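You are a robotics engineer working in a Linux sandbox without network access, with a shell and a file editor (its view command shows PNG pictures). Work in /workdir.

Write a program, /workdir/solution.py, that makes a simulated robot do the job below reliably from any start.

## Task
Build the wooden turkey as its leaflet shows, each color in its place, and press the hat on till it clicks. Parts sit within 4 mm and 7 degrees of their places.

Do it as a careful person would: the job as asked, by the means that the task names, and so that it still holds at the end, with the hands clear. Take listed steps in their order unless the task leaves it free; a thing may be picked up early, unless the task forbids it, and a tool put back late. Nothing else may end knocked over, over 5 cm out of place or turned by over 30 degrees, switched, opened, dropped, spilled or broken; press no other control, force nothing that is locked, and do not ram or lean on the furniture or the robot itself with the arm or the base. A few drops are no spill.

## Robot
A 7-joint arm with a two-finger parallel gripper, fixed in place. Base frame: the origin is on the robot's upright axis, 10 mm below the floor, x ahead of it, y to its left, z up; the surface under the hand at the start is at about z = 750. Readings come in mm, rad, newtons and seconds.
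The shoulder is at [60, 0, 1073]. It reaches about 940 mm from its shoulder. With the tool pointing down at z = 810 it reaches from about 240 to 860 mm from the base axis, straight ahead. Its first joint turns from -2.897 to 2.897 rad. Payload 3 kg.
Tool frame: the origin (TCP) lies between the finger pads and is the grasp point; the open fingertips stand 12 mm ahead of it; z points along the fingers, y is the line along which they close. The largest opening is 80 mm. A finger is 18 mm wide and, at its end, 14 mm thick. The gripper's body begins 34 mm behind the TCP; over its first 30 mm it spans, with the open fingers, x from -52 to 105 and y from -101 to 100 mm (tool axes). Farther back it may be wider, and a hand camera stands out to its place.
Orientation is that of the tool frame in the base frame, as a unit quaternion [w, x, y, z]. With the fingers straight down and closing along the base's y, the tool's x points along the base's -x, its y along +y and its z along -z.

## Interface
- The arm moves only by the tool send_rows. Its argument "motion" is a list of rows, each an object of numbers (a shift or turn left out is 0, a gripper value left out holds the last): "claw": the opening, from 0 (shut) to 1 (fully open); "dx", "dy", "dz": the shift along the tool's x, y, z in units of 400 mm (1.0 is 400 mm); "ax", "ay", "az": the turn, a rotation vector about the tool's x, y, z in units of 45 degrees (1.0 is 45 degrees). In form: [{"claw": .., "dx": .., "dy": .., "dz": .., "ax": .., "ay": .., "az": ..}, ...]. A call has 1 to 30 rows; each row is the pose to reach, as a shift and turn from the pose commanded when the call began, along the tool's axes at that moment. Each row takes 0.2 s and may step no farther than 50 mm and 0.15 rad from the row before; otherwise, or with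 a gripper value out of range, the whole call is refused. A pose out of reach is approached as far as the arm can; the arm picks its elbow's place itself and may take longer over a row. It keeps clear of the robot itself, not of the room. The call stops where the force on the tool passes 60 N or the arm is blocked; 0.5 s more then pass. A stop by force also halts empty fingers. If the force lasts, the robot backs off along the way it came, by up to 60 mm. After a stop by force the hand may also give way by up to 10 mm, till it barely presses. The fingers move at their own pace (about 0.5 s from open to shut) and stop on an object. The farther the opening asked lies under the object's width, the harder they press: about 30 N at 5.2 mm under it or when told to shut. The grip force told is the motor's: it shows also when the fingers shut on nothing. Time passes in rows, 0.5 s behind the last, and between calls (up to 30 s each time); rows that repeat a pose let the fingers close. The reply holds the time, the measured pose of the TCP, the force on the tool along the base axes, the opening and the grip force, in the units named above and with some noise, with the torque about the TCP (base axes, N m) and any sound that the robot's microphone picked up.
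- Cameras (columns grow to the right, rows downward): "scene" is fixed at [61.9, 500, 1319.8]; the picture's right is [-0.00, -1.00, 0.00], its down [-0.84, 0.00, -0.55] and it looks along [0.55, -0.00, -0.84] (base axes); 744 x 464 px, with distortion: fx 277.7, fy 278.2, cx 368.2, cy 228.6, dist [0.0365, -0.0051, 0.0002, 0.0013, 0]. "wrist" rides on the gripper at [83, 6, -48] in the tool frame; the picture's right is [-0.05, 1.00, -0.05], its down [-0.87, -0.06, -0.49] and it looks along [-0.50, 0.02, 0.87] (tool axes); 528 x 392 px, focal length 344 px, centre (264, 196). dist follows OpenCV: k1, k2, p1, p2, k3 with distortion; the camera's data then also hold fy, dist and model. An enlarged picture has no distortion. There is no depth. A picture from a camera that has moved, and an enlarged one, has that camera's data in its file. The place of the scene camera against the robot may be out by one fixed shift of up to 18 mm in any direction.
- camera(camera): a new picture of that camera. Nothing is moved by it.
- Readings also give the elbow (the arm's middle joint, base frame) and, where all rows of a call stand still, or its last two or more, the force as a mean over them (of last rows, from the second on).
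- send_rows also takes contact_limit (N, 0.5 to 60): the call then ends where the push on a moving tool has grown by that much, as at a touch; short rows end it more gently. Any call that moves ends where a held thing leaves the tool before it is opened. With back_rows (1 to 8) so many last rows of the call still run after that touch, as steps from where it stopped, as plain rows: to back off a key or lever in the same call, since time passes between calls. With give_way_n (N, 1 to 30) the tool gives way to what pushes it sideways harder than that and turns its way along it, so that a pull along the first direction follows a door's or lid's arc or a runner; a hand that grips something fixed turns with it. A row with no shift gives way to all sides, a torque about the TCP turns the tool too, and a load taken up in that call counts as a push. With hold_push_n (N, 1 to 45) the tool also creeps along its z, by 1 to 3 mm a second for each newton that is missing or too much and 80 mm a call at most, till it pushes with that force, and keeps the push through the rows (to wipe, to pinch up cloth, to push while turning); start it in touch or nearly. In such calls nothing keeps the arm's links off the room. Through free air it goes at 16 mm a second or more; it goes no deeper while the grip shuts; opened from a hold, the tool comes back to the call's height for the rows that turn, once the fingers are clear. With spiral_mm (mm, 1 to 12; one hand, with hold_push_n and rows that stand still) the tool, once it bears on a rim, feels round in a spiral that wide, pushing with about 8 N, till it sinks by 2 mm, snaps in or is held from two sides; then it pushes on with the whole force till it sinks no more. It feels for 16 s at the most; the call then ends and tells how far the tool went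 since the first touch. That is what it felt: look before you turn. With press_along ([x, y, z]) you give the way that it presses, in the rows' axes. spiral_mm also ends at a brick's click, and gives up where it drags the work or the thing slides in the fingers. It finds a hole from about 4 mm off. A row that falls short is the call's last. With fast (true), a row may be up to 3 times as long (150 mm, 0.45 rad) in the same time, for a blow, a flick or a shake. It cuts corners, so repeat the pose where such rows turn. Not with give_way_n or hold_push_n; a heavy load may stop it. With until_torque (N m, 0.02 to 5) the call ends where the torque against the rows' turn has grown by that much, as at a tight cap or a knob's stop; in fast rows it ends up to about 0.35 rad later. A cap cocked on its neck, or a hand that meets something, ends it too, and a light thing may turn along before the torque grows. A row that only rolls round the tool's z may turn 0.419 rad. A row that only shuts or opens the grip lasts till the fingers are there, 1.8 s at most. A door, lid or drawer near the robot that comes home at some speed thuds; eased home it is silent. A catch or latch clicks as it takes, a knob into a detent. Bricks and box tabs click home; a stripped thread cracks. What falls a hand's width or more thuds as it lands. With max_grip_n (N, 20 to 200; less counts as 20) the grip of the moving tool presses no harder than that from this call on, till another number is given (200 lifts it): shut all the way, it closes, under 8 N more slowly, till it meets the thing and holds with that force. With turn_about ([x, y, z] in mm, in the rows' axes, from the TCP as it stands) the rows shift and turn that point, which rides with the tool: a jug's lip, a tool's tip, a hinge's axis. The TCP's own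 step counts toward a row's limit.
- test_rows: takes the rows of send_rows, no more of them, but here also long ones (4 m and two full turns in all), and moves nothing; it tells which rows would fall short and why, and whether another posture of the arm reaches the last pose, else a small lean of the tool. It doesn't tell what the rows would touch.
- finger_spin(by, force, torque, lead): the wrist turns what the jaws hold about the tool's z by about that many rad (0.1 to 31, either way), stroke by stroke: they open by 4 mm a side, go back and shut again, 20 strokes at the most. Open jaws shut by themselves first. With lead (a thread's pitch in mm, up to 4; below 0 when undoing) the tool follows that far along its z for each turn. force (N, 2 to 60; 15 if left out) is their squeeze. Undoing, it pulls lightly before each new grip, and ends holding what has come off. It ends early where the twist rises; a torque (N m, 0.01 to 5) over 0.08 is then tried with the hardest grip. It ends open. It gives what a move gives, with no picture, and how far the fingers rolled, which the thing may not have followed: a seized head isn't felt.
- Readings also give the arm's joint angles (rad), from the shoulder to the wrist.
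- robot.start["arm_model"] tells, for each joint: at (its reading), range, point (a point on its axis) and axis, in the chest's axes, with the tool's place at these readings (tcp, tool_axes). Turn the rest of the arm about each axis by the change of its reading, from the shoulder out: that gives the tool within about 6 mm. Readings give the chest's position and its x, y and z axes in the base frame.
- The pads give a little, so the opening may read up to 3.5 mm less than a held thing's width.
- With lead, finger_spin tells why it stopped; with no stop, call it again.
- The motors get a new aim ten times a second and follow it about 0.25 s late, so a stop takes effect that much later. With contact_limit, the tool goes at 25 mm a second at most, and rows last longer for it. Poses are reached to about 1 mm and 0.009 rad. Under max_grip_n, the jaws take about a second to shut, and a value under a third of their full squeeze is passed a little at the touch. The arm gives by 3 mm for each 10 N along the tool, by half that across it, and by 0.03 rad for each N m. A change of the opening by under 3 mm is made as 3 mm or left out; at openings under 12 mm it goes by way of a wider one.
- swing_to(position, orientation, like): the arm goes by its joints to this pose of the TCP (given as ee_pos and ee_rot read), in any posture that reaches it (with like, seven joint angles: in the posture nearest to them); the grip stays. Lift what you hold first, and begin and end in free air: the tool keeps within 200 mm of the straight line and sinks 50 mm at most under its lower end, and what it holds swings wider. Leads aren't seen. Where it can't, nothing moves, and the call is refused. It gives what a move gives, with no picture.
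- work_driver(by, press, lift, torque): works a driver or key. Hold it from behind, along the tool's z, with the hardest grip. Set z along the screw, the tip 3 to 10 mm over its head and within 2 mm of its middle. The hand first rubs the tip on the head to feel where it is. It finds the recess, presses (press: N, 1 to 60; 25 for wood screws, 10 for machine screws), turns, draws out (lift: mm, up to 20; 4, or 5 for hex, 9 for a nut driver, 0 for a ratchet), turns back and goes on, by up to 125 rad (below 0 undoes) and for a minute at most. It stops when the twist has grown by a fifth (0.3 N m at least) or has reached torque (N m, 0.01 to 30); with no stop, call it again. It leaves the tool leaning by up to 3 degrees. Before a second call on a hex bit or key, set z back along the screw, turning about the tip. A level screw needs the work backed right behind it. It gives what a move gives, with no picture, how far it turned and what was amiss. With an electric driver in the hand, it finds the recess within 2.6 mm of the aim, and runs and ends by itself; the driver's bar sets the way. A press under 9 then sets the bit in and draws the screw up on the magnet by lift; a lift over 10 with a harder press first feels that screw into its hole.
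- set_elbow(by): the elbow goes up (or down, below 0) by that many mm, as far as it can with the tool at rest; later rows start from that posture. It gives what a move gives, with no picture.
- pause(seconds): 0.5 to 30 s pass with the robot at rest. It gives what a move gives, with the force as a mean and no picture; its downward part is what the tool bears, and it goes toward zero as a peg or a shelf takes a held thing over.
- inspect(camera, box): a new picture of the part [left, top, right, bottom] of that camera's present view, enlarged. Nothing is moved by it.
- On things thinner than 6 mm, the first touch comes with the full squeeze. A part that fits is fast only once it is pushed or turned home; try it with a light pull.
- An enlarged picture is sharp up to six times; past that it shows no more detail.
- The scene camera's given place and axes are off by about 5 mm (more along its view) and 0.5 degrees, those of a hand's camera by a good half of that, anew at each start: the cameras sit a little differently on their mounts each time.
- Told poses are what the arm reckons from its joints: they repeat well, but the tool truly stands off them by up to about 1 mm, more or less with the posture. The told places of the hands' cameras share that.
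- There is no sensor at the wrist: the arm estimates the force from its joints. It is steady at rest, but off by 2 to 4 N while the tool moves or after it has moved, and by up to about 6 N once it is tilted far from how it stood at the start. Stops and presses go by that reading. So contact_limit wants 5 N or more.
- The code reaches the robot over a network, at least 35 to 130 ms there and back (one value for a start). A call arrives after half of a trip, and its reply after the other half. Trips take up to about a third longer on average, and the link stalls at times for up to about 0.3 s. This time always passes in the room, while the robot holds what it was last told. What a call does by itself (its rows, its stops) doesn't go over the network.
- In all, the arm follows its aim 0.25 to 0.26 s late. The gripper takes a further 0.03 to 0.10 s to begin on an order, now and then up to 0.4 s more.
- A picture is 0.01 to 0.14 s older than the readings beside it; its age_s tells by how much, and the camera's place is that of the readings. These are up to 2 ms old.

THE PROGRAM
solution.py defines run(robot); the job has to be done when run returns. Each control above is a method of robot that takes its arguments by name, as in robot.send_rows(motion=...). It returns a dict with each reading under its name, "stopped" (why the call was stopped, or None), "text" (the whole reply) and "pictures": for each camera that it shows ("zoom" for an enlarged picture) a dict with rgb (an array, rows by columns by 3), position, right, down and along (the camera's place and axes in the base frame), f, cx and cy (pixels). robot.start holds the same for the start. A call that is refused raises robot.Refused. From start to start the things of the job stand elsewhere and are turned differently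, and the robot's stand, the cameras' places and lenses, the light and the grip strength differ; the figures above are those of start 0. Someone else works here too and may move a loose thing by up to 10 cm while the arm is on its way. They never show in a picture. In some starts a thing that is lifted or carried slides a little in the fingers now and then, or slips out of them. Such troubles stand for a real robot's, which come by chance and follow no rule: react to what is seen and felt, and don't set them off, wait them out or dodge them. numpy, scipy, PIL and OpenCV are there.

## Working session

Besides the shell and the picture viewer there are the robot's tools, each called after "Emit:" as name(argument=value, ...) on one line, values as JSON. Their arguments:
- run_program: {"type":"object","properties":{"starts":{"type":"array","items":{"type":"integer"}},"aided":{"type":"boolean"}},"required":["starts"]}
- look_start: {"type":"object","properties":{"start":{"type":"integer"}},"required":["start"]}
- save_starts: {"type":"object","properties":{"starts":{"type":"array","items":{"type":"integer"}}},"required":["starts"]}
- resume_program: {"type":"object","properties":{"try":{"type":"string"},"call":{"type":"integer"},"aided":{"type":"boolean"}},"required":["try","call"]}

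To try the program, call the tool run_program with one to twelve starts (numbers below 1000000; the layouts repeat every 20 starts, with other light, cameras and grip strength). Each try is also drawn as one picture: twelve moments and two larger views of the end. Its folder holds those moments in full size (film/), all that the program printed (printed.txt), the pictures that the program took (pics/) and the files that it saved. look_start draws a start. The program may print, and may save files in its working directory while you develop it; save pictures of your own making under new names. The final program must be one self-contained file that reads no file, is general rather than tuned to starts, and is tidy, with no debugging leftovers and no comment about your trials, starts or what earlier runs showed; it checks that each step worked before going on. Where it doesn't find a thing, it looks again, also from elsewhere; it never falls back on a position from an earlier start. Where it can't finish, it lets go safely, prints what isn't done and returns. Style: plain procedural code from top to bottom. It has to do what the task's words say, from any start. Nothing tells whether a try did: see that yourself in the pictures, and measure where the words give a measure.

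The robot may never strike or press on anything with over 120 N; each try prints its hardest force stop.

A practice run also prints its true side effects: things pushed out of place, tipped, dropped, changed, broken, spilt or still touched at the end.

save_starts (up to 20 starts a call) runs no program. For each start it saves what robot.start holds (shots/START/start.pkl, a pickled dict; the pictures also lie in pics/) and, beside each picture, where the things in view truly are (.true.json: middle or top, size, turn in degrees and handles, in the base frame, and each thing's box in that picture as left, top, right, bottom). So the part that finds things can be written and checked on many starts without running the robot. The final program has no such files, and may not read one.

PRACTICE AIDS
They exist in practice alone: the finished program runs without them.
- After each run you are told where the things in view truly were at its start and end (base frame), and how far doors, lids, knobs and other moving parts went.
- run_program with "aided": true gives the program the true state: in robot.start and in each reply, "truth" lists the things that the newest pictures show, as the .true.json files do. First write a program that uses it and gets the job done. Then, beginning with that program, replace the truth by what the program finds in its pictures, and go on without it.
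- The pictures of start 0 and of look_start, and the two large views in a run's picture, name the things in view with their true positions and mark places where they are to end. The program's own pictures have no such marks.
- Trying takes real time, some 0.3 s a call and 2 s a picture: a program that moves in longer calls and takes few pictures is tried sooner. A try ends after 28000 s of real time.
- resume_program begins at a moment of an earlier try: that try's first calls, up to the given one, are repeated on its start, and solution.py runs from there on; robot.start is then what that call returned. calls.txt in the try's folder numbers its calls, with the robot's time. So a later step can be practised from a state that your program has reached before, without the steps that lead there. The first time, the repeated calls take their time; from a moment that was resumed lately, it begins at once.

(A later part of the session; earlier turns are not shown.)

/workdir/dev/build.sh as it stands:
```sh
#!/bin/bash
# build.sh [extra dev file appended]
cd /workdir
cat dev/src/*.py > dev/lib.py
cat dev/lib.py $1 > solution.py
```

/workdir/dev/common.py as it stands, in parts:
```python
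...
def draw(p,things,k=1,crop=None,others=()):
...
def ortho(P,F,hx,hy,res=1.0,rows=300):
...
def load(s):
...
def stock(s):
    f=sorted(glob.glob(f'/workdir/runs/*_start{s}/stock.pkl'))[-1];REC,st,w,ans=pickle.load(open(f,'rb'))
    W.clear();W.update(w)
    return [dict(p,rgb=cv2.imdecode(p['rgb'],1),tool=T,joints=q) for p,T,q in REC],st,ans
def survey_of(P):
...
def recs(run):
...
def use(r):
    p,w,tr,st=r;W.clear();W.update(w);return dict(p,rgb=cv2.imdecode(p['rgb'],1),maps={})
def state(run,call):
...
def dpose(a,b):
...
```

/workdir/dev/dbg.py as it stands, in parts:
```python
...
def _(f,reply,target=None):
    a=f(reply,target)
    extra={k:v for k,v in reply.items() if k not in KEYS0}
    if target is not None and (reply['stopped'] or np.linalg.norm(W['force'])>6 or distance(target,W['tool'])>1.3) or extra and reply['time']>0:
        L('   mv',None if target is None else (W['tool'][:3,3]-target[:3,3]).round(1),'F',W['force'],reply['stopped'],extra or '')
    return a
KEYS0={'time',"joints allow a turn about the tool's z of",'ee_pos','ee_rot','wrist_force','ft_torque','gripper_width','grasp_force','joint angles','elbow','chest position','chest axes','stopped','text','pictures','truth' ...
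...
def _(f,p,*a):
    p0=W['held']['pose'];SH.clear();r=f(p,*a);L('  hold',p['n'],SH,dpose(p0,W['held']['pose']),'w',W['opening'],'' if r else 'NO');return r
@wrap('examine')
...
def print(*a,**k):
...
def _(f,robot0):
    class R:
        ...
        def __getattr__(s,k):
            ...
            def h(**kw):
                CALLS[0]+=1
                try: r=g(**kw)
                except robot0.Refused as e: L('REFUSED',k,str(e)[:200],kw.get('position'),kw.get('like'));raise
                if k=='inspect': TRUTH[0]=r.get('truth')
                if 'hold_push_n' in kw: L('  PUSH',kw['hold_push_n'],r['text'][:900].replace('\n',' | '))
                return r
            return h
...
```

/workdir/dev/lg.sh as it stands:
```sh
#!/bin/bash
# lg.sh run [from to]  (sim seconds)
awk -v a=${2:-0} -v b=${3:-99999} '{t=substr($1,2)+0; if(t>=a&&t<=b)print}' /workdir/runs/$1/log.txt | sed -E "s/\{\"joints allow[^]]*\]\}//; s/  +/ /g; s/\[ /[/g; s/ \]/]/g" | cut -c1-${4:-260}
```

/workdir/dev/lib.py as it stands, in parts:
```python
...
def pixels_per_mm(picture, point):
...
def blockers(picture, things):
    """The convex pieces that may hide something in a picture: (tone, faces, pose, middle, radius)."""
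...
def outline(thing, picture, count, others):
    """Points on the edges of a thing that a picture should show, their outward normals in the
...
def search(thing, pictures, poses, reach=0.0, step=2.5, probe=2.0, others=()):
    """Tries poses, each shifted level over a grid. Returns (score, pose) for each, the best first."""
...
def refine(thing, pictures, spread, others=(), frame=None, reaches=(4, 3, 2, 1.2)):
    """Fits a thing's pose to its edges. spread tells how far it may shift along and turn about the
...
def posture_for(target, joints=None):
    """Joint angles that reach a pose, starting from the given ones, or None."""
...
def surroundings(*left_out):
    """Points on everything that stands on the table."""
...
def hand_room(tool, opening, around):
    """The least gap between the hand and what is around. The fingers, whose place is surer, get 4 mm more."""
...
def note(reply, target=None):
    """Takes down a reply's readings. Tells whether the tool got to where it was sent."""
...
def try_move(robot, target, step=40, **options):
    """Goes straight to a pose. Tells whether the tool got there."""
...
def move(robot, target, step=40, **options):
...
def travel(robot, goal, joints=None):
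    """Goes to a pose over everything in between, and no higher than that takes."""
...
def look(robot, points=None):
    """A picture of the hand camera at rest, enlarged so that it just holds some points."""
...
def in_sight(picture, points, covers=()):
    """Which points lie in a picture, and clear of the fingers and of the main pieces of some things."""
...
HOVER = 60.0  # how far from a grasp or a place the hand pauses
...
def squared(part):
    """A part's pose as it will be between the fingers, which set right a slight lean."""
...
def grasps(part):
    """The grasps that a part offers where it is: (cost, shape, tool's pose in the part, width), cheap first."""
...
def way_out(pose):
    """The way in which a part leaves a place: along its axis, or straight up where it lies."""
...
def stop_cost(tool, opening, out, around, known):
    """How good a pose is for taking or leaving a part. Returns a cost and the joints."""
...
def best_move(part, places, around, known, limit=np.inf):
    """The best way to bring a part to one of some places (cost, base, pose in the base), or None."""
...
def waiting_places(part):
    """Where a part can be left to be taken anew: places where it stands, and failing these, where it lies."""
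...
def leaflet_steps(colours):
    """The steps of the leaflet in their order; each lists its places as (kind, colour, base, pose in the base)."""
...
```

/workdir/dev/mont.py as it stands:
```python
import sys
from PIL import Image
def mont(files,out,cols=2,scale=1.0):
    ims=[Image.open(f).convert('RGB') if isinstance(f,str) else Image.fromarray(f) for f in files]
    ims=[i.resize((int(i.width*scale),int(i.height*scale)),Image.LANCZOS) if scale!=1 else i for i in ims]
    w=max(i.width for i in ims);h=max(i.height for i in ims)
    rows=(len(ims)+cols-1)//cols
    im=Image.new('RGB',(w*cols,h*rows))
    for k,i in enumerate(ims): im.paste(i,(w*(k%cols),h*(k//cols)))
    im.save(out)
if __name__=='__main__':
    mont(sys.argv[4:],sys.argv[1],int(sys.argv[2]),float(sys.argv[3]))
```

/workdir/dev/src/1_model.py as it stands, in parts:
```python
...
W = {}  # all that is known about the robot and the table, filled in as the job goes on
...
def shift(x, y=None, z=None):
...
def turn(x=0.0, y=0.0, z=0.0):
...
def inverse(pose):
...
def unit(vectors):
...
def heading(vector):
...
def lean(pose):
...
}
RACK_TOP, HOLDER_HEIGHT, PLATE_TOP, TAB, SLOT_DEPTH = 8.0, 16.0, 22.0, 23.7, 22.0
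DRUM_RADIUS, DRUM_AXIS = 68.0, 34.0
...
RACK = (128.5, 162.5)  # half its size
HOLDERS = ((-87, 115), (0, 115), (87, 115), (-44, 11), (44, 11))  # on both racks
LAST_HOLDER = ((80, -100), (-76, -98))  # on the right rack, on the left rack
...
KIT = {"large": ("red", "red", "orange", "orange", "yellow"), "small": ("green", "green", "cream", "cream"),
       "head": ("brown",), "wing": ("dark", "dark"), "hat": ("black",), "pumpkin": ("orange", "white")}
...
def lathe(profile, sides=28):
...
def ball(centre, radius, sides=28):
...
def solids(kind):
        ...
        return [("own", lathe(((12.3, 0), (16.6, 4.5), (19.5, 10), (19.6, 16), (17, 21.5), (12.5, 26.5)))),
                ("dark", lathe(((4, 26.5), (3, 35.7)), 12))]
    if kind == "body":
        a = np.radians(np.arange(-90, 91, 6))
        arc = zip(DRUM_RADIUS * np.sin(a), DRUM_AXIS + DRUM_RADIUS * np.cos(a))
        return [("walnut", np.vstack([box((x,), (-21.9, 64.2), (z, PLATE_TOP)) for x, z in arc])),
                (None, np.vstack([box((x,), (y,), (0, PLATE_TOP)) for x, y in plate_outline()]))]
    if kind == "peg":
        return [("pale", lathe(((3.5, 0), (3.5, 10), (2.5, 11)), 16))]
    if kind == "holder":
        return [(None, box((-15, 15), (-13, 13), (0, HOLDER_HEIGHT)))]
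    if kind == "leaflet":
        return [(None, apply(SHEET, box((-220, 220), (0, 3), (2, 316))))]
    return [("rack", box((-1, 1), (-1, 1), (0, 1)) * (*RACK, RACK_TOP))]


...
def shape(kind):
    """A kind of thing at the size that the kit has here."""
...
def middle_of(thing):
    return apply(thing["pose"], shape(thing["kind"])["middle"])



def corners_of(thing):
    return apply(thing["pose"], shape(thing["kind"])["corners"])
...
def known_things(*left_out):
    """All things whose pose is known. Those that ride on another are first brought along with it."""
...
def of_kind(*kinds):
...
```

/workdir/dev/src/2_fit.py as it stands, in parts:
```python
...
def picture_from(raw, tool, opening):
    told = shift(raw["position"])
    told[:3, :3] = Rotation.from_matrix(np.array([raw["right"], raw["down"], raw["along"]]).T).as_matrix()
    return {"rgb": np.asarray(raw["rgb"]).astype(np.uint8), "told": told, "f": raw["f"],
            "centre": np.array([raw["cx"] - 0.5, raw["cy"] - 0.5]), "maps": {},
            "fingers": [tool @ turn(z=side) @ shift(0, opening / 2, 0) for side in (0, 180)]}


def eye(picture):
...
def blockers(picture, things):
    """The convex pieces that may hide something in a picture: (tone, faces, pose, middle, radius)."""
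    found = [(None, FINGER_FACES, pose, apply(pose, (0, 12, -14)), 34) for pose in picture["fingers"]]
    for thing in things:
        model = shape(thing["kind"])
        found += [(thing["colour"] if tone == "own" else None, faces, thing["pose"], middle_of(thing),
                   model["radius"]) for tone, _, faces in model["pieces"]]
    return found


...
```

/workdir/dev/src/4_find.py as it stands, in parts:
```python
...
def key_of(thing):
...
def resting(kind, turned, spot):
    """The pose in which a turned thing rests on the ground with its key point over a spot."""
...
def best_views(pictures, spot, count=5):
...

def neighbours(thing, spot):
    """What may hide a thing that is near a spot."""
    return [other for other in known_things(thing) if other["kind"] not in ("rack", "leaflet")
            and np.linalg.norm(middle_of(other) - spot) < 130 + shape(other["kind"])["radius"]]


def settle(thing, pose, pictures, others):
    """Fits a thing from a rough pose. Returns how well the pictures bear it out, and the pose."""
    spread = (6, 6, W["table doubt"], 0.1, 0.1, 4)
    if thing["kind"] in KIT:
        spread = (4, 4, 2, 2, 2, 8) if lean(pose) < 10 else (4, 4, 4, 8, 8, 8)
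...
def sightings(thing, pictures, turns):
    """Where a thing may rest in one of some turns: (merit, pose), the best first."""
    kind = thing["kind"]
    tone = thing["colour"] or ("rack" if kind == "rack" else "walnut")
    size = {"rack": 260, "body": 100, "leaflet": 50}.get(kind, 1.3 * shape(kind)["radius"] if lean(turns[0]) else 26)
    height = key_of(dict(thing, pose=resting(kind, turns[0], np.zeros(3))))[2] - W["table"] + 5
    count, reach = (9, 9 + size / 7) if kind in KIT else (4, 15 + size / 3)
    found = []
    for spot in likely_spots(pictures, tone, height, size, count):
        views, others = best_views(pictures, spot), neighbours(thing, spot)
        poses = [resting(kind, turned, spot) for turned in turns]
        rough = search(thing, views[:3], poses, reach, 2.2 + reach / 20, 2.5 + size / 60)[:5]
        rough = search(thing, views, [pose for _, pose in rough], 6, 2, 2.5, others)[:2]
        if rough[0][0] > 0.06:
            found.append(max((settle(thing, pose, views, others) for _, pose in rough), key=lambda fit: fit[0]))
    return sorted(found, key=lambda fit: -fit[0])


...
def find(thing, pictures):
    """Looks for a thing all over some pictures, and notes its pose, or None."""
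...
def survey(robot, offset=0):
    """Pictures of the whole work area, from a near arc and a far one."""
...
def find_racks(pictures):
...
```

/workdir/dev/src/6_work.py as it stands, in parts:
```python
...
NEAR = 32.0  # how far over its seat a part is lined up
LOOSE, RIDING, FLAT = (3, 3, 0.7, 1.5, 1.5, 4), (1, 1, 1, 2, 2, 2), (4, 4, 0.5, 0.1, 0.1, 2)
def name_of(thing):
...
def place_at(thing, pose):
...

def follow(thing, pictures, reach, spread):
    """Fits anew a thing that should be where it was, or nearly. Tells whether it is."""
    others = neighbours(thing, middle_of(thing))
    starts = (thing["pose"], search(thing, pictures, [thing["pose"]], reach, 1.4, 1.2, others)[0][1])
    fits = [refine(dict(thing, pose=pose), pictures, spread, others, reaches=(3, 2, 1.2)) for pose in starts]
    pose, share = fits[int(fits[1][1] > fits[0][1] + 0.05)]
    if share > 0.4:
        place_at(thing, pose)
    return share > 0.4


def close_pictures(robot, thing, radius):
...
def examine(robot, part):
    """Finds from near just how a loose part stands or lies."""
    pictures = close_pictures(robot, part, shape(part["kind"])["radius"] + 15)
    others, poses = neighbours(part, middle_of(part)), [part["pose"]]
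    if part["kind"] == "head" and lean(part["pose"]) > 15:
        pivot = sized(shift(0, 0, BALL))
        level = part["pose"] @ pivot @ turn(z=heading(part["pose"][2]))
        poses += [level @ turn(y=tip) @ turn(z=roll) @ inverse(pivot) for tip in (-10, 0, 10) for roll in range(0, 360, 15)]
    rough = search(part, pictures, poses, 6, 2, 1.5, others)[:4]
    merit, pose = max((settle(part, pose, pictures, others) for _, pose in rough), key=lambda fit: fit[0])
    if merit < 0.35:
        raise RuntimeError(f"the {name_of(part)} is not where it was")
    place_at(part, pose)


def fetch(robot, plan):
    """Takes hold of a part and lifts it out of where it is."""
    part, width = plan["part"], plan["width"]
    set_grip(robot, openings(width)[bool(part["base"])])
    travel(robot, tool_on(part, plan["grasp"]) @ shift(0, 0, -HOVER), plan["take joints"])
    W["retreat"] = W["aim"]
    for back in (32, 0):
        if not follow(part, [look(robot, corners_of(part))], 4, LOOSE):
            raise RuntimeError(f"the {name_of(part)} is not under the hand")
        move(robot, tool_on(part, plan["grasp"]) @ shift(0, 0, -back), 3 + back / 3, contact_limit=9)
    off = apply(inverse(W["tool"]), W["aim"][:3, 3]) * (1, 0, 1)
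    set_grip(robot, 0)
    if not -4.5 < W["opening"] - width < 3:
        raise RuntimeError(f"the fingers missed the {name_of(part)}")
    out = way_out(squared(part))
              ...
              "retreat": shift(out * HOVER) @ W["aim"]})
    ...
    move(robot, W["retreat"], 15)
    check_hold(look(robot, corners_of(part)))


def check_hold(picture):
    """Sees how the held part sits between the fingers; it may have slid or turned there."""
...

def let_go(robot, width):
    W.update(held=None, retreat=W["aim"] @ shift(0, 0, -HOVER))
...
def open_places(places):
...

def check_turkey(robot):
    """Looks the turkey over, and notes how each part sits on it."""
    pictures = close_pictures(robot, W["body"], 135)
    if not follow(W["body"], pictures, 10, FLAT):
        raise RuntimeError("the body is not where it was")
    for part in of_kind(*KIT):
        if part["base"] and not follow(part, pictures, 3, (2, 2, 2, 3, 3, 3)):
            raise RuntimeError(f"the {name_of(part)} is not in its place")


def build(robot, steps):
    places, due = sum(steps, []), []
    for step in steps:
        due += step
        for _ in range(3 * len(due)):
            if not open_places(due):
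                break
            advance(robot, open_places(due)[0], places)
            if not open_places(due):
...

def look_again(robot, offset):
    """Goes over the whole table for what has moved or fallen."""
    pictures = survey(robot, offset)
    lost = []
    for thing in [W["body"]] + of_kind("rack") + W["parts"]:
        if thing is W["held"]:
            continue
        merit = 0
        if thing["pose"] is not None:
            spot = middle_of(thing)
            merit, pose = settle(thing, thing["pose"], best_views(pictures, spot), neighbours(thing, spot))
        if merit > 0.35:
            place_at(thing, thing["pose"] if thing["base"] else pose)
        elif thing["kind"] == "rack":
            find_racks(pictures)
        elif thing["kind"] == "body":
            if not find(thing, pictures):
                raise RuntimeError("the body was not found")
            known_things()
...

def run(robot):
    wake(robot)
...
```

View /workdir/view/s.png

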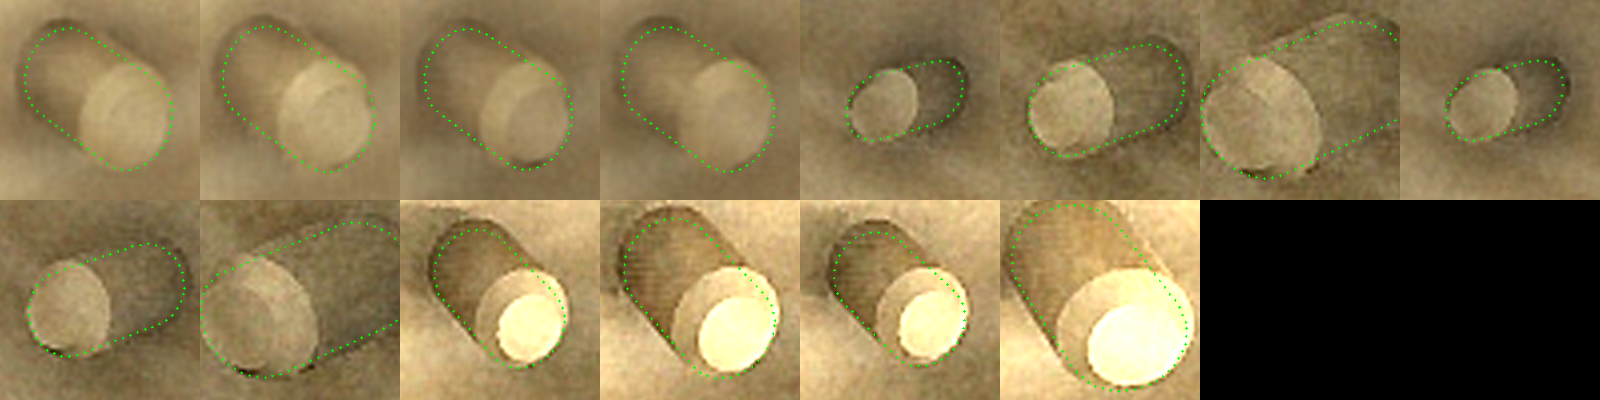

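```bash
cd /workdir && cat > dev/t1.py <<'EOF'
from common import *
ims=[]
for run in ('014_start54','014_start56'):
    R=recs(run);P=[use(r) for r in R[:128]];use(R[127]);W['shapes']={}
    for h in of_kind('holder'):
        Q=[]
        for p,r in zip(P,R):
            if pixels_per_mm(p,middle_of(h))<1.6 or not in_sight(p,middle_of(h)[None])[0]: continue
            oth=[t for t in r[1]['things'] if t['kind'] in KIT and t['pose'] is not None]
            if len(oth)>10 and min(np.linalg.norm(t['pose'][:2,3]-h['pose'][:2,3]) for t in oth)>10 and len(outline(h,p,60,blockers(p,oth))[0])>25: Q.append(p)
        if len(Q)<3: continue
        pose=search(h,Q,[h['pose']@shift(0,0,z) for z in (-4,-2,0,2,4)],5,1,1.2)[0][1]
        pose,sh=refine(dict(h,pose=pose),Q,(4,4,4,.1,.1,2),reaches=(2,1.5,1,1));print(len(Q),h['within'][:2,3]/W['scale'],dpose(h['pose'],pose),round(sh,2))
        if len(ims)<16: ims+=[draw(p,[dict(h,pose=pose)],2,200) for p in Q[:3]]
mont(ims[:16],'view/s.png',8,1)
EOF
python dev/t1.py; dev/lg.sh 014_start56 560 900 | grep -v "mv.*None *$" | grep -v "ADV\|release\|follow.*large\|follow.*small" | sed -E 's/joint angles.*chest axes[^|]*\|//' | cut -c1-170 | head -42
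```

```text
7 [  0. 115.] [-0.5  3.2 -2.5 -0.  -0.  -0.1] 0.98
5 [-76. -98.] [-0.4 -0.2 -2.6  0.   0.  -0.1] 0.95
6 [  0. 115.] [ 1.   3.7 -2.8 -0.  -0.  -0.5] 0.94
4 [ 87. 115.] [ 1.3  3.1 -2.4 -0.  -0.  -0.3] 0.96
4 [-44.  11.] [ 0.2  2.3 -1.9  0.   0.  -0. ] 0.93
5 [44. 11.] [ 0.5  1.9 -1.8  0.   0.  -0.1] 0.97
7 [  0. 115.] [ 0.4  2.  -2.7 -0.  -0.  -0.1] 0.95
7 [  0. 115.] [-0.8  2.1 -2.5 -0.   0.  -0. ] 0.98
3 [ 87. 115.] [-0.2  2.2 -2.6 -0.  -0.  -0. ] 0.95
3 [-44.  11.] [-0.7  0.3 -2.  -0.   0.   0. ] 0.95
3 [44. 11.] [-0.5  0.8 -2.2 -0.  -0.  -0. ] 0.95
[562|43] hold 108 [0.9, 0.9, 0.84] [-0. 0.2 0.5 0.3 -0.1 -0.3] w 4.7 
[562|43] PUT call 415 green small cost 1.6 to body
[570|43] follow body [109] [0.85, 0.85] [0.5 -0.6 0. 0. 0. -0.1] 
[570|43] hold 109 [0.89, 0.89, 0.84] [-0.7 -0.1 0. -0.2 0.3 0.2] w 4.7 
[574|43] follow body [110] [0.87, 0.87] [-0. -0. -0.1 -0. -0. 0.1] 
[574|44] hold 110 [0.78, 0.73, 0.71] [0.4 -0.2 -0.2 -0. -0.3 -0.1] w 4.7 
[582|44] follow body [111] [0.88, 0.87] [0.3 0.4 0.2 -0. -0. -0.] 
[582|44] hold 111 [0.83, 0.84, 0.81] [-0.8 0.4 0.3 0.1 0.4 0.3] w 4.7 
[602|44] follow body [112, 113, 114] [0.79, 0.79] [-0.8 0.3 -0.3 0.1 -0. -0.1] 
[617|48] EXAMINE dark wing 117 [0.98] [0.3 -0.3 -0.1 0.1 -0.2 -0.4] at [754.2 39.1 773.5] lean 0.2
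[617|49] FETCH call 449 dark wing cost 3.1 w 34.7 tilt 15 to body
[621|49] follow dark wing [118] [0.95, 0.95] [0.2 0.4 0.5 -0.6 0.1 -0.1] 
[624|49] follow dark wing [119] [0.93, 0.93] [-0.1 -0.4 0.1 -0.4 0. 0.1] 
[633|49] hold 120 [0.94, 0.92, 0.93] [0.1 0.5 -0.5 -0.3 -0.1 0.2] w 33.5 
[633|49] PUT call 462 dark wing cost 2.1 to body
[641|49] follow body [121] [0.87, 0.88] [1.1 2. -1.3 0.1 -0. 0.1] 
[641|49] hold 121 [0.93, 0.93, 0.93] [0.1 -0.3 0.3 -0.1 -0.1 0.3] w 33.5 
[646|50] follow body [122] [0.77, 0.63] [1. 0.4 0.4 0. 0. -0.5] 
[646|50] hold 122 [0.87, 0.87, 0.88] [-0.1 0.1 -0.1 -0.2 -0.1 0.1] w 33.5 
[649|50] mv [-20.6 4.7 12.8] F [0.3 0.6 -0.4] stopped in row 6: the force on the tool changed by as much as was asked; the commanded pose now lies on the row's line, as f
[649|50] PUSH 12 time: 660.7 | ee_pos: [416.0, 246.8, 817.5] | ee_rot: [0.399, -0.587, 0.634, -0.307] | wrist_force: [1.5, -1.6, -0.7] | mean force: [-4.97, 0.76, 3.34] |
[661|50] mv None F [1.5 -1.6 -0.7] stopped in row 15: it sank and bears again, or is held from two sides; the commanded pose is now the measured one {"joints allow a turn
[662|50] follow body [123] [0.55, 0.66] [5.7 0.1 0.4 0. -0. 0.] 
[662|50] hold 123 [0.79, 0.78, 0.79] [-0. -0.3 0.1 -0.5 -0.2 0.4] w 33.5 
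[662|50] TROUBLE call 476 the dark wing did not go in ['run:1488', 'build:1432', 'advance:1412', 'put:1364']
[706|52] PUT call 520 dark wing cost 2.0 to body
[714|52] follow body [138] [0.91, 0.91] [1.1 1.8 -1.2 0.1 -0. 0.] 
[714|52] hold 138 [0.92, 0.92, 0.92] [-0.3 0.5 -0.4 0.6 0.5 0.2] w 33.5 
[718|52] follow body [139] [0.74, 0.74] [0.6 1. 0.4 0. 0. -0.3] 
[718|52] hold 139 [0.91, 0.91, 0.91] [0.2 -0.3 0.4 -0.3 -0.1 -0.4] w 33.5 
[721|52] mv [-20.4 3.9 12.7] F [-1.3 0.4 0.] stopped in row 6: the force on the tool changed by as much as was asked; the commanded pose now lies on the row's line, as fa
[721|52] PUSH 12 time: 729.3 | ee_pos: [422.1, 246.6, 817.2] | ee_rot: [0.401, -0.583, 0.633, -0.314] | wrist_force: [2.1, -1.4, -0.7] | mean force: [-4.43, 0.94, 3.16] |
[729|52] mv None F [2.1 -1.4 -0.7] stopped in row 15: it sank and bears again, or is held from two sides; the commanded pose is now the measured one {"joints allow a turn
[730|52] follow body [140] [0.38, 0.46] [4.1 -2.9 0.1 -0. 0. 0.8] 
[730|52] hold 140 [0.79, 0.77, 0.64] [-0.1 0.6 0.2 0.3 -0.1 0.3] w 33.5 
[749|53] EXAMINE dark wing 143 [0.96] [0.7 0.2 0.1 0.3 -0.4 0.2] at [628.2 54.2 773.9] lean 0.1
[749|54] FETCH call 547 dark wing cost 2.0 w 35.3 tilt 27 to body
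[755|54] follow dark wing [144] [0.94, 0.94] [0.4 0.1 0.5 -1.3 0.5 0.4] 
[758|54] follow dark wing [145] [0.95, 0.95] [-0. -0.2 -0. -0.7 -0. 0.3] 
[766|55] hold 146 [0.95, 0.95, 0.95] [-0.1 0.3 -0.5 -0.4 -0.2 -0.7] w 34.2 
[766|55] PUT call 560 dark wing cost 0.4 to body
[771|55] follow body [147] [0.8, 0.8] [-0.3 1.3 -0.1 0.1 0. -0.] 
```

View /workdir/view/s.png

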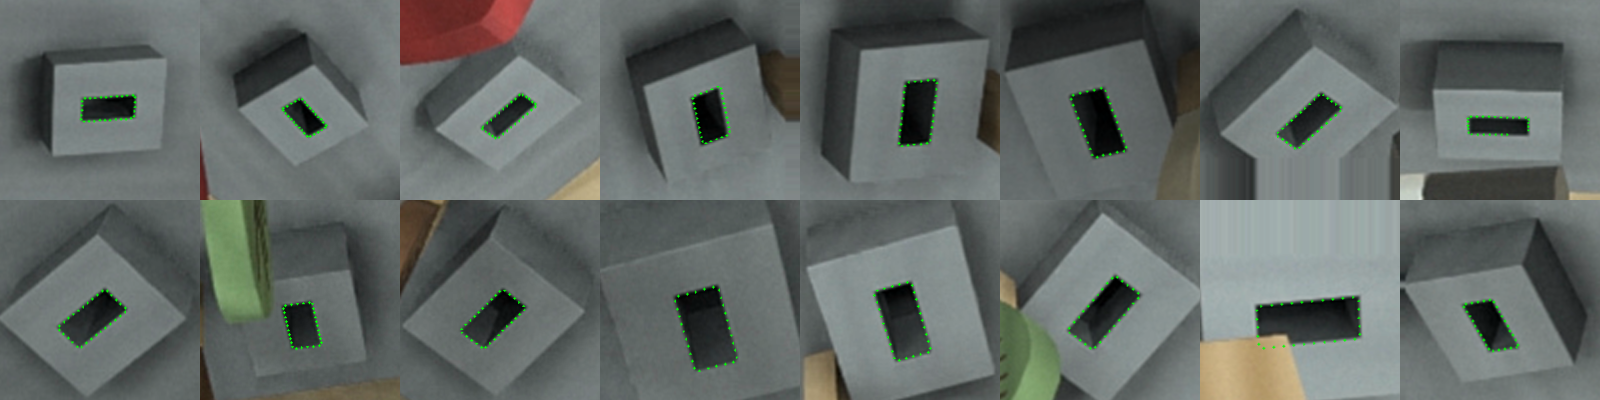

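```bash
cd /workdir && python - <<'EOF'
import re
def sub(f,a,b):
    s=open(f).read();assert s.count(a)==1,(f,a,s.count(a));open(f,'w').write(s.replace(a,b))
f='dev/src/1_model.py'
sub(f,'8.0, 16.0, 22.0, 23.7, 22.0','8.0, 14.0, 21.8, 23.7, 22.0')
sub(f,'((-87, 115), (0, 115), (87, 115), (-44, 11), (44, 11))','((-87.5, 117.5), (0, 117.5), (87.5, 117.5), (-44, 12), (44, 12))')
sub(f,'lathe(((3.5, 0), (3.5, 10), (2.5, 11)), 16)','lathe(((3.7, 0), (3.7, 11)), 16)')
sub(f,'''        return [("pale", lathe(((3.7, 0)''','''        return [(None, lathe(((3.7, 0)''')
sub(f,'["middle"])\n\n\n\n','["middle"])\n\n\n')
f='dev/src/4_find.py'
sub(f,'''def neighbours(thing, spot):
    """What may hide a thing that is near a spot."""
    return [other for other in known_things(thing) if other["kind"] not in ("rack", "leaflet")
            and np.linalg.norm(middle_of(other) - spot) < 130 + shape(other["kind"])["radius"]]


def settle(thing, pose, pictures, others):
    """Fits a thing from a rough pose. Returns how well the pictures bear it out, and the pose."""
    spread = (6, 6, W["table doubt"], 0.1, 0.1, 4)
''','''def neighbours(thing, pose):
    """What may hide a thing that has some pose, with what rides on it."""
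    spot, before = middle_of(dict(thing, pose=pose)), thing["pose"]
    thing["pose"] = pose
    found = [dict(other) for other in known_things(thing) if other["kind"] not in ("rack", "leaflet")
             and np.linalg.norm(middle_of(other) - spot) < 130 + shape(other["kind"])["radius"]]
    thing["pose"] = before
    known_things()
    return found


def settle(thing, pose, pictures):
    """Fits a thing from a rough pose. Returns how well the pictures bear it out, and the pose."""
    others, spread = neighbours(thing, pose), (6, 6, W["table doubt"], 0.1, 0.1, 4)
''')
sub(f,'''        views, others = best_views(pictures, spot), neighbours(thing, spot)
        poses = [resting(kind, turned, spot) for turned in turns]
''','''        poses = [resting(kind, turned, spot) for turned in turns]
        views, others = best_views(pictures, spot), neighbours(thing, poses[0]) if kind != "body" else ()
''')
sub(f,'settle(thing, pose, views, others)','settle(thing, pose, views)')
f='dev/src/6_work.py'
s=open(f).read()
s=s.replace('neighbours(thing, middle_of(thing))','neighbours(thing, thing["pose"])').replace('neighbours(part, middle_of(part))','neighbours(part, part["pose"])').replace('settle(part, pose, pictures, others)','settle(part, pose, pictures)')
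a=s.index('def check_hold(');b=s.index('def let_go(')
s=s[:a]+'''def check_hold(picture, margin=0.06):
    """Sees how the held part sits between the fingers; it may have slid or turned there."""
    part, tool = W["held"], W["tool"]
    others = neighbours(part, part["pose"])
    spread = (0.7, 0.3, 0.7, 0.7, 2, 0.7) if W["opening"] < 7 else (1, 0.5, 1, 2, 2, 2)
    slips = [tool @ shift(x, 0, z) @ turn(y=a) @ W["in hand"]
             for x in (-4, 0, 4) for z in (-4, 0, 4, 8) for a in range(-16, 17, 4)]
    starts = [part["pose"]] + [pose for _, pose in search(part, [picture], slips, probe=1.5, others=others)[:2]]
    fits = [refine(dict(part, pose=pose), [picture], spread, others, tool) for pose in starts]
    pose, share = max(fits, key=lambda fit: fit[1] + 0.08 * (fit is fits[0]))
    if share > max(0.4, refine(part, [picture], (0.01,) * 6, others, reaches=(1.2,))[1] + margin):
        part["pose"], W["in hand"] = pose, inverse(tool) @ pose


def check_base(robot, base, pictures):
    """Sees the held part and what it is to go on in one picture, so that the camera's errors cancel.
    The picture joins the given ones, which were taken since the last touch."""
    seen = base if not base or base["kind"] == "holder" else W["body"]
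    points = [corners_of(thing) for thing in (W["held"], base) if thing and thing is not W["body"]]
    pictures.append(look(robot, np.vstack(points + [ball(key_of(W["body"]), 65, 8)] * (seen is W["body"]))))
    check_hold(pictures[-1])
    if seen and not follow(seen, pictures, 8, FLAT):
        raise RuntimeError(f"the {name_of(seen)} is not where it was")
    if base and base["kind"] == "head":
        follow(base, pictures, 3, RIDING)


def press(robot, out, force, **options):
    """Presses the held part toward its seat, and eases off again."""
    along = (-out @ W["aim"][:3, :3]).tolist()
    note(robot.send_rows(motion=[{"dz": 0.0}] * 15, hold_push_n=force, press_along=along, **options))
    for _ in range(4):
        push = W["force"] @ out
        if push < 5:
            break
        try_move(robot, shift(out * max(1, 0.2 * push)) @ W["aim"], 2)
    W["aim"] = W["tool"]


def put(robot, plan):
    """Brings the held part to a place, lines it up by sight, sets it in and lets it go."""
    part, base, pictures = W["held"], plan["base"], []

    def goal():
        return base["pose"] @ plan["within"] if base else plan["within"]

    def over(height):
        return shift(out * height) @ goal() @ inverse(W["in hand"])

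    def to_go():
        return goal()[:3, 3] - part["pose"][:3, 3]

    out = way_out(goal() if base else np.eye(4))
    W["retreat"] = None
    travel(robot, shift(0, 0, 50) @ over(HOVER), plan["leave joints"])
    check_base(robot, base, pictures)
    move(robot, over(HOVER), 15)
    W["retreat"] = W["aim"]
    for aside in ((0, 0), (0, 1.6), (0, -1.6), (2.5, 0), (-2.5, 0)):
        for _ in range(3):
            move(robot, over(NEAR), 5, contact_limit=12)
            check_base(robot, base, pictures)
            if np.linalg.norm(to_go() + out * NEAR) < 2:
                break
        seat = shift(to_go() + goal()[:3, :2] @ aside + W["tool"][:3, 3] - W["aim"][:3, 3]) @ W["aim"]
        move(robot, shift(out * (NEAR - 5)) @ seat, 2, contact_limit=9)
        try_move(robot, shift(-out * 0.7) @ seat, 1.2, contact_limit=7)
        if base and base["kind"] == "head":
            press(robot, out, 44, spiral_mm=4)
        elif base and -to_go() @ out > 2 and out[2] > 0.95:
            press(robot, out, 12, spiral_mm=4)
        elif base and 2 < -to_go() @ out < 17:
            try_move(robot, shift(out * (to_go() @ out)) @ W["aim"], 1.2, contact_limit=11)
        pictures = []
        if base is W["body"] and -to_go() @ out < 3:
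            check_base(robot, base, [])
        if not base or -to_go() @ out < 3:
            let_go(robot, plan["width"])
            part["base"] = base if base and base["kind"] != "holder" else None
            return place_at(part, goal())
        move(robot, shift(out * (NEAR + to_go() @ out)) @ W["aim"], 3, contact_limit=20)
    raise RuntimeError(f"the {name_of(part)} did not go in")


'''+s[b:]
s=s.replace('check_hold(look(robot, corners_of(part)))','check_hold(look(robot, corners_of(part)), -0.03)')
a=s.index('def check_turkey(');b=s.index('def build(')
s=s[:a]+'''def check_turkey(robot):
    """Looks the turkey over and notes how each part sits on it. Returns those that have left it."""
    pictures, gone = close_pictures(robot, W["body"], 135), []
    if not follow(W["body"], pictures, 10, FLAT):
        raise RuntimeError("the body is not where it was")
    for part in W["parts"]:
        if part["base"] and (part["pose"] is None or not follow(part, pictures, 3, (2, 2, 2, 3, 3, 3), 22)):
            part["pose"] = part["base"] = None
            known_things()
            gone.append(part)
    return gone


'''+s[b:]
s=s.replace('''            if not open_places(due):
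                check_turkey(robot)
''','''            if not open_places(due) and check_turkey(robot):
                raise RuntimeError("a part has left its place")
''')
a=s.index('def look_again(');b=s.index('def run(')
s=s[:a]+'''def look_again(robot, offset):
    """Goes over the whole table for what has moved or fallen."""
    pictures = survey(robot, offset)
    for thing in of_kind("body") + of_kind("rack") + of_kind(*KIT):
        if thing is not W["held"] and not thing["base"]:
            merit, pose = settle(thing, thing["pose"], best_views(pictures, middle_of(thing)))
            place_at(thing, pose if merit > 0.45 else None)
    if W["body"]["pose"] is None and not find(W["body"], pictures):
        raise RuntimeError("the body was not found")
    if len(of_kind("rack")) < 2:
        find_racks(pictures)
    check_turkey(robot)
    for part in W["parts"]:
        if part["pose"] is None:
            find(part, pictures)


'''+s[b:]
s=s.replace('''def follow(thing, pictures, reach, spread):
    """Fits anew a thing that should be where it was, or nearly. Tells whether it is."""
    others = neighbours(thing, thing["pose"])
    starts = (thing["pose"], search(thing, pictures, [thing["pose"]], reach, 1.4, 1.2, others)[0][1])
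''','''def follow(thing, pictures, reach, spread, rise=1):
    """Fits anew a thing that may have shifted or risen by so much. Tells whether it is there."""
    others, poses = neighbours(thing, thing["pose"]), [thing["pose"] @ shift(0, 0, z) for z in range(0, rise, 3)]
    starts = (thing["pose"], search(thing, pictures, poses, reach, 1.4, 1.2, others)[0][1])
''')
open(f,'w').write(s)
# pictures remember what the hand held
f='dev/src/2_fit.py'
sub(f,'''"maps": {},
''','''"maps": {}, "load": [dict(W["held"])] if W["held"] else [],
''')
sub(f,'''    for thing in things:
        model = shape(thing["kind"])
        found +=''','''    for thing in things:
        model = shape(thing["kind"])
        found +=''')
EOF
grep -n "blockers(\|in_sight(" dev/src/*.py
```

```text
dev/src/2_fit.py:73:def blockers(picture, things):
dev/src/2_fit.py:147:    screens = [blockers(picture, others) for picture in pictures]
dev/src/2_fit.py:203:        points, normals, tones = outline(thing, picture, 160, blockers(picture, others))
dev/src/4_find.py:35:def in_sight(picture, points, covers=()):
dev/src/4_find.py:50:        seen = in_sight(picture, points, of_kind("leaflet", "body"))
dev/src/4_find.py:59:    seeing = [picture for picture in pictures if in_sight(picture, spot[None])[0]]
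dev/src/4_find.py:147:    colours = [sample(cv2.blur(p["rgb"], (3, 3)), project(p, points))[in_sight(p, points)] for p in pictures]
dev/src/4_find.py:159:        seen = in_sight(picture, points, of_kind("leaflet", "body", *KIT))
```

```bash
cd /workdir && cat > dev/ed.py <<'EOF'
def sub(n,a,b):
    import glob
    f=glob.glob(f'/workdir/dev/src/{n}_*.py')[0] if isinstance(n,int) else n
    s=open(f).read();assert s.count(a)==1,(f,a,s.count(a));open(f,'w').write(s.replace(a,b))
def fn(name,text):
    """replace a top-level function"""
    import glob,re
    for f in glob.glob('/workdir/dev/src/*.py'):
        s=open(f).read();m=re.search(r'^def '+name+r'\(.*?(?=^\S|\Z)',s+'',re.S|re.M)
        if m:
            e=re.search(r'^[^\s)]',s[m.start()+4:],re.M);end=m.start()+4+e.start() if e else len(s)
            old=s[m.start():end];tail=old[len(old.rstrip('\n')):]
            open(f,'w').write(s[:m.start()]+(text.strip('\n')+tail if text else '')+s[end:]);return
    raise KeyError(name)
EOF
cd dev && python - <<'EOF'
from ed import *
sub(2,'''    for thing in things:
        model = shape(thing["kind"])
        found +=''','''    for thing in (*things, *picture["load"]):
        model = shape(thing["kind"])
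        found +=''')
sub(4,'for other in known_things(thing) if other["kind"] not in ("rack", "leaflet")','for other in known_things(thing, W["held"]) if other["kind"] not in ("rack", "leaflet")')
sub(6,'''    part, tool = W["held"], W["tool"]
''','''    part, tool, picture = W["held"], W["tool"], dict(picture, load=[])
''')
sub('common.py',"return dict(p,rgb=cv2.imdecode(p['rgb'],1),maps={})","return dict({'load':[]},**dict(p,rgb=cv2.imdecode(p['rgb'],1),maps={}))")
sub('common.py',"tool=T,joints=q)","tool=T,joints=q,load=[])")
sub('dbg.py',"'w',W['opening'],'' if r else 'NO')","'w',W['opening'])")
sub('dbg.py',"if k not in KEYS0}","if k not in KEYS0 and not k.startswith('stopped')}")
sub('dbg.py',"'F',W['force'],reply['stopped'],","'F',W['force'],reply['stopped'] and reply['stopped'][:70],")
sub('dbg.py',"r['text'][:900].replace('\\n',' | '))","' | '.join(l for l in r['text'].split('\\n') if not l.startswith(('joint','chest','elbow','ee_rot','time'))))")
EOF
cd .. && dev/build.sh dev/dbg.py && cat > dev/t1.py <<'EOF'
from common import *
ims=[]
for s in (50,51,52):
    P,st,ans=stock(s);S=survey_of(P)
    w,ans=pickle.load(open(f'dev/w_{s}.pkl','rb'));W.clear();W.update(w);W['shapes']={}
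    b=W['body'];F=shift(*unit(b['pose'][:2,3])*640,W['table']+8)@turn(z=heading(b['pose'][:3,3])-90)
    ims.append(ortho(S,F,620,300,1.6))
    for step in leaflet_steps(ans)[:3]:
        for kind,col,base,within in step:
            p=[p for p in W['parts'] if p['kind']==kind and p['colour']==col and not p['base']][0];p.update(base=base,within=within)
    kind,col,base,within=leaflet_steps(ans)[3][0];part=of_kind('head')[0]
    print(s,'head',middle_of(part),'r',np.linalg.norm(middle_of(part)[:2]),'axis rel',heading(part['pose'][:,2])-heading(middle_of(part)),'lean',lean(part['pose']),'body yaw rel',heading(b['pose'][:,1])-heading(b['pose'][:,3]))
    around=surroundings(part);known={};standing,lying=waiting_places(part);print(len(standing),len(lying))
    for c,g,ip,wd in grasps(part):
        T=squared(part)@ip;tk=stop_cost(T,wd+17,way_out(part['pose']),around,known)[0]
        lv=[stop_cost(h['pose']@wi@ip,wd+7,np.array([0,0,1.]),around,known)[0] for _,h,wi in standing]
        print('  ',round(180-lean(T)),round(180-lean(ip)),'room',round(hand_room(T,wd+17,around)),posture_for(T) is not None,round(tk,1),round(min(lv),1))
    print([ (lambda m:m and round(m['cost'],1))(best_move(dict(part,pose=h['pose']@wi),[(0,base,within)],around,known)) for _,h,wi in standing])
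mont(ims,'view/s.png',2,1)
EOF
python dev/t1.py
```

```text
50 head [718.85 324.26 767.87] r 788.5973742883025 axis rel -183.29003464623153 lean 82.0705471629632 body yaw rel -32.423958680733996
24 9
   8 90 room -2 True inf inf
   2 80 room -2 True inf inf
   12 70 room -2 True inf inf
   22 60 room -2 True inf 3.9
   32 50 room -2 True inf 0.8
   42 40 room -2 True inf 0.3
   52 30 room -8 False inf 0.2
   62 20 room -14 False inf 0.1
   72 10 room -29 False inf 0.0
   72 10 room -79 False inf 0.0
   62 20 room -59 False inf 0.1
   52 30 room -36 False inf 0.2
   42 40 room -19 True inf 0.3
   32 50 room -18 True inf 0.4
   22 60 room -8 True inf 0.6
   12 70 room -2 True inf 1.1
   2 80 room -2 True inf 1.7
   8 90 room -2 True inf inf
[np.float64(0.0), np.float64(0.0), np.float64(0.0), np.float64(0.0), np.float64(0.0), np.float64(0.0), np.float64(0.0), np.float64(0.0), np.float64(0.0), np.float64(0.0), np.float64(0.0), np.float64(0.0), np.float64(1.5), np.float64(0.9), np.float64(0.2), np.float64(0.0), np.float64(0.2), np.float64(0.5), np.float64(0.2), np.float64(0.0), np.float64(0.2), np.float64(0.0), np.float64(0.2), np.float64(0.0)]
51 head [711.78 232.98 752.22] r 748.9365571119054 axis rel 95.6222288283191 lean 82.54010556965648 body yaw rel -40.17565599244661
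24 12
   7 90 room -2 True inf inf
   3 80 room -2 True inf inf
   13 70 room -2 True inf inf
   23 60 room -2 True inf inf
   33 50 room -2 True inf 0.7
   43 40 room -2 True inf 0.3
   53 30 room -9 True inf 0.2
   63 20 room -18 True inf 0.1
   73 10 room -19 True inf 0.0
   73 10 room -81 False inf 0.0
   63 20 room -60 False inf 0.1
   53 30 room -37 True inf 0.1
   43 40 room -19 True inf 0.3
   33 50 room -6 True inf 0.5
   23 60 room -2 True inf 0.7
   13 70 room -2 True inf 0.8
   3 80 room -2 True inf 1.0
   7 90 room -2 True inf 3.1
[np.float64(0.0), np.float64(0.0), np.float64(0.0), np.float64(0.0), np.float64(0.0), np.float64(0.0), np.float64(0.0), np.float64(0.0), np.float64(0.0), np.float64(0.0), np.float64(0.0), np.float64(0.0), np.float64(0.1), np.float64(0.0), np.float64(0.2), np.float64(0.0), np.float64(0.2), np.float64(0.0), np.float64(0.2), np.float64(0.0), np.float64(0.2), np.float64(0.0), np.float64(0.2), np.float64(0.0)]
52 head [703.44 213.31 759.17] r 735.0678861034465 axis rel 52.903410418330346 lean 82.18927494480505 body yaw rel -104.61673455165928
24 9
   8 90 room 0 True inf inf
   2 80 room 0 True inf inf
   12 70 room 0 True inf inf
   22 60 room 0 True inf inf
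   32 50 room 0 True inf 0.4
   42 40 room 0 False inf 0.2
   52 30 room 0 False inf 0.1
   62 20 room -8 False inf 0.1
   72 10 room -16 False inf 0.0
   72 10 room -79 False inf 0.0
   62 20 room -59 False inf 0.1
   52 30 room -36 False inf 0.1
   42 40 room -20 False inf 0.2
   32 50 room -7 False inf 0.4
   22 60 room 0 False inf 0.7
   12 70 room 0 False inf 1.0
   2 80 room 0 False inf 1.4
   8 90 room 0 True inf inf
[np.float64(1.0), np.float64(3.6), np.float64(0.5), np.float64(0.0), np.float64(1.1), np.float64(0.8), np.float64(0.4), np.float64(0.0), np.float64(0.5), np.float64(0.0), np.float64(0.3), np.float64(0.0), np.float64(0.0), np.float64(0.0), np.float64(0.0), np.float64(0.0), np.float64(0.0), np.float64(0.0), np.float64(0.0), np.float64(0.0), np.float64(0.0), np.float64(0.0), np.float64(0.0), np.float64(0.0)]
```

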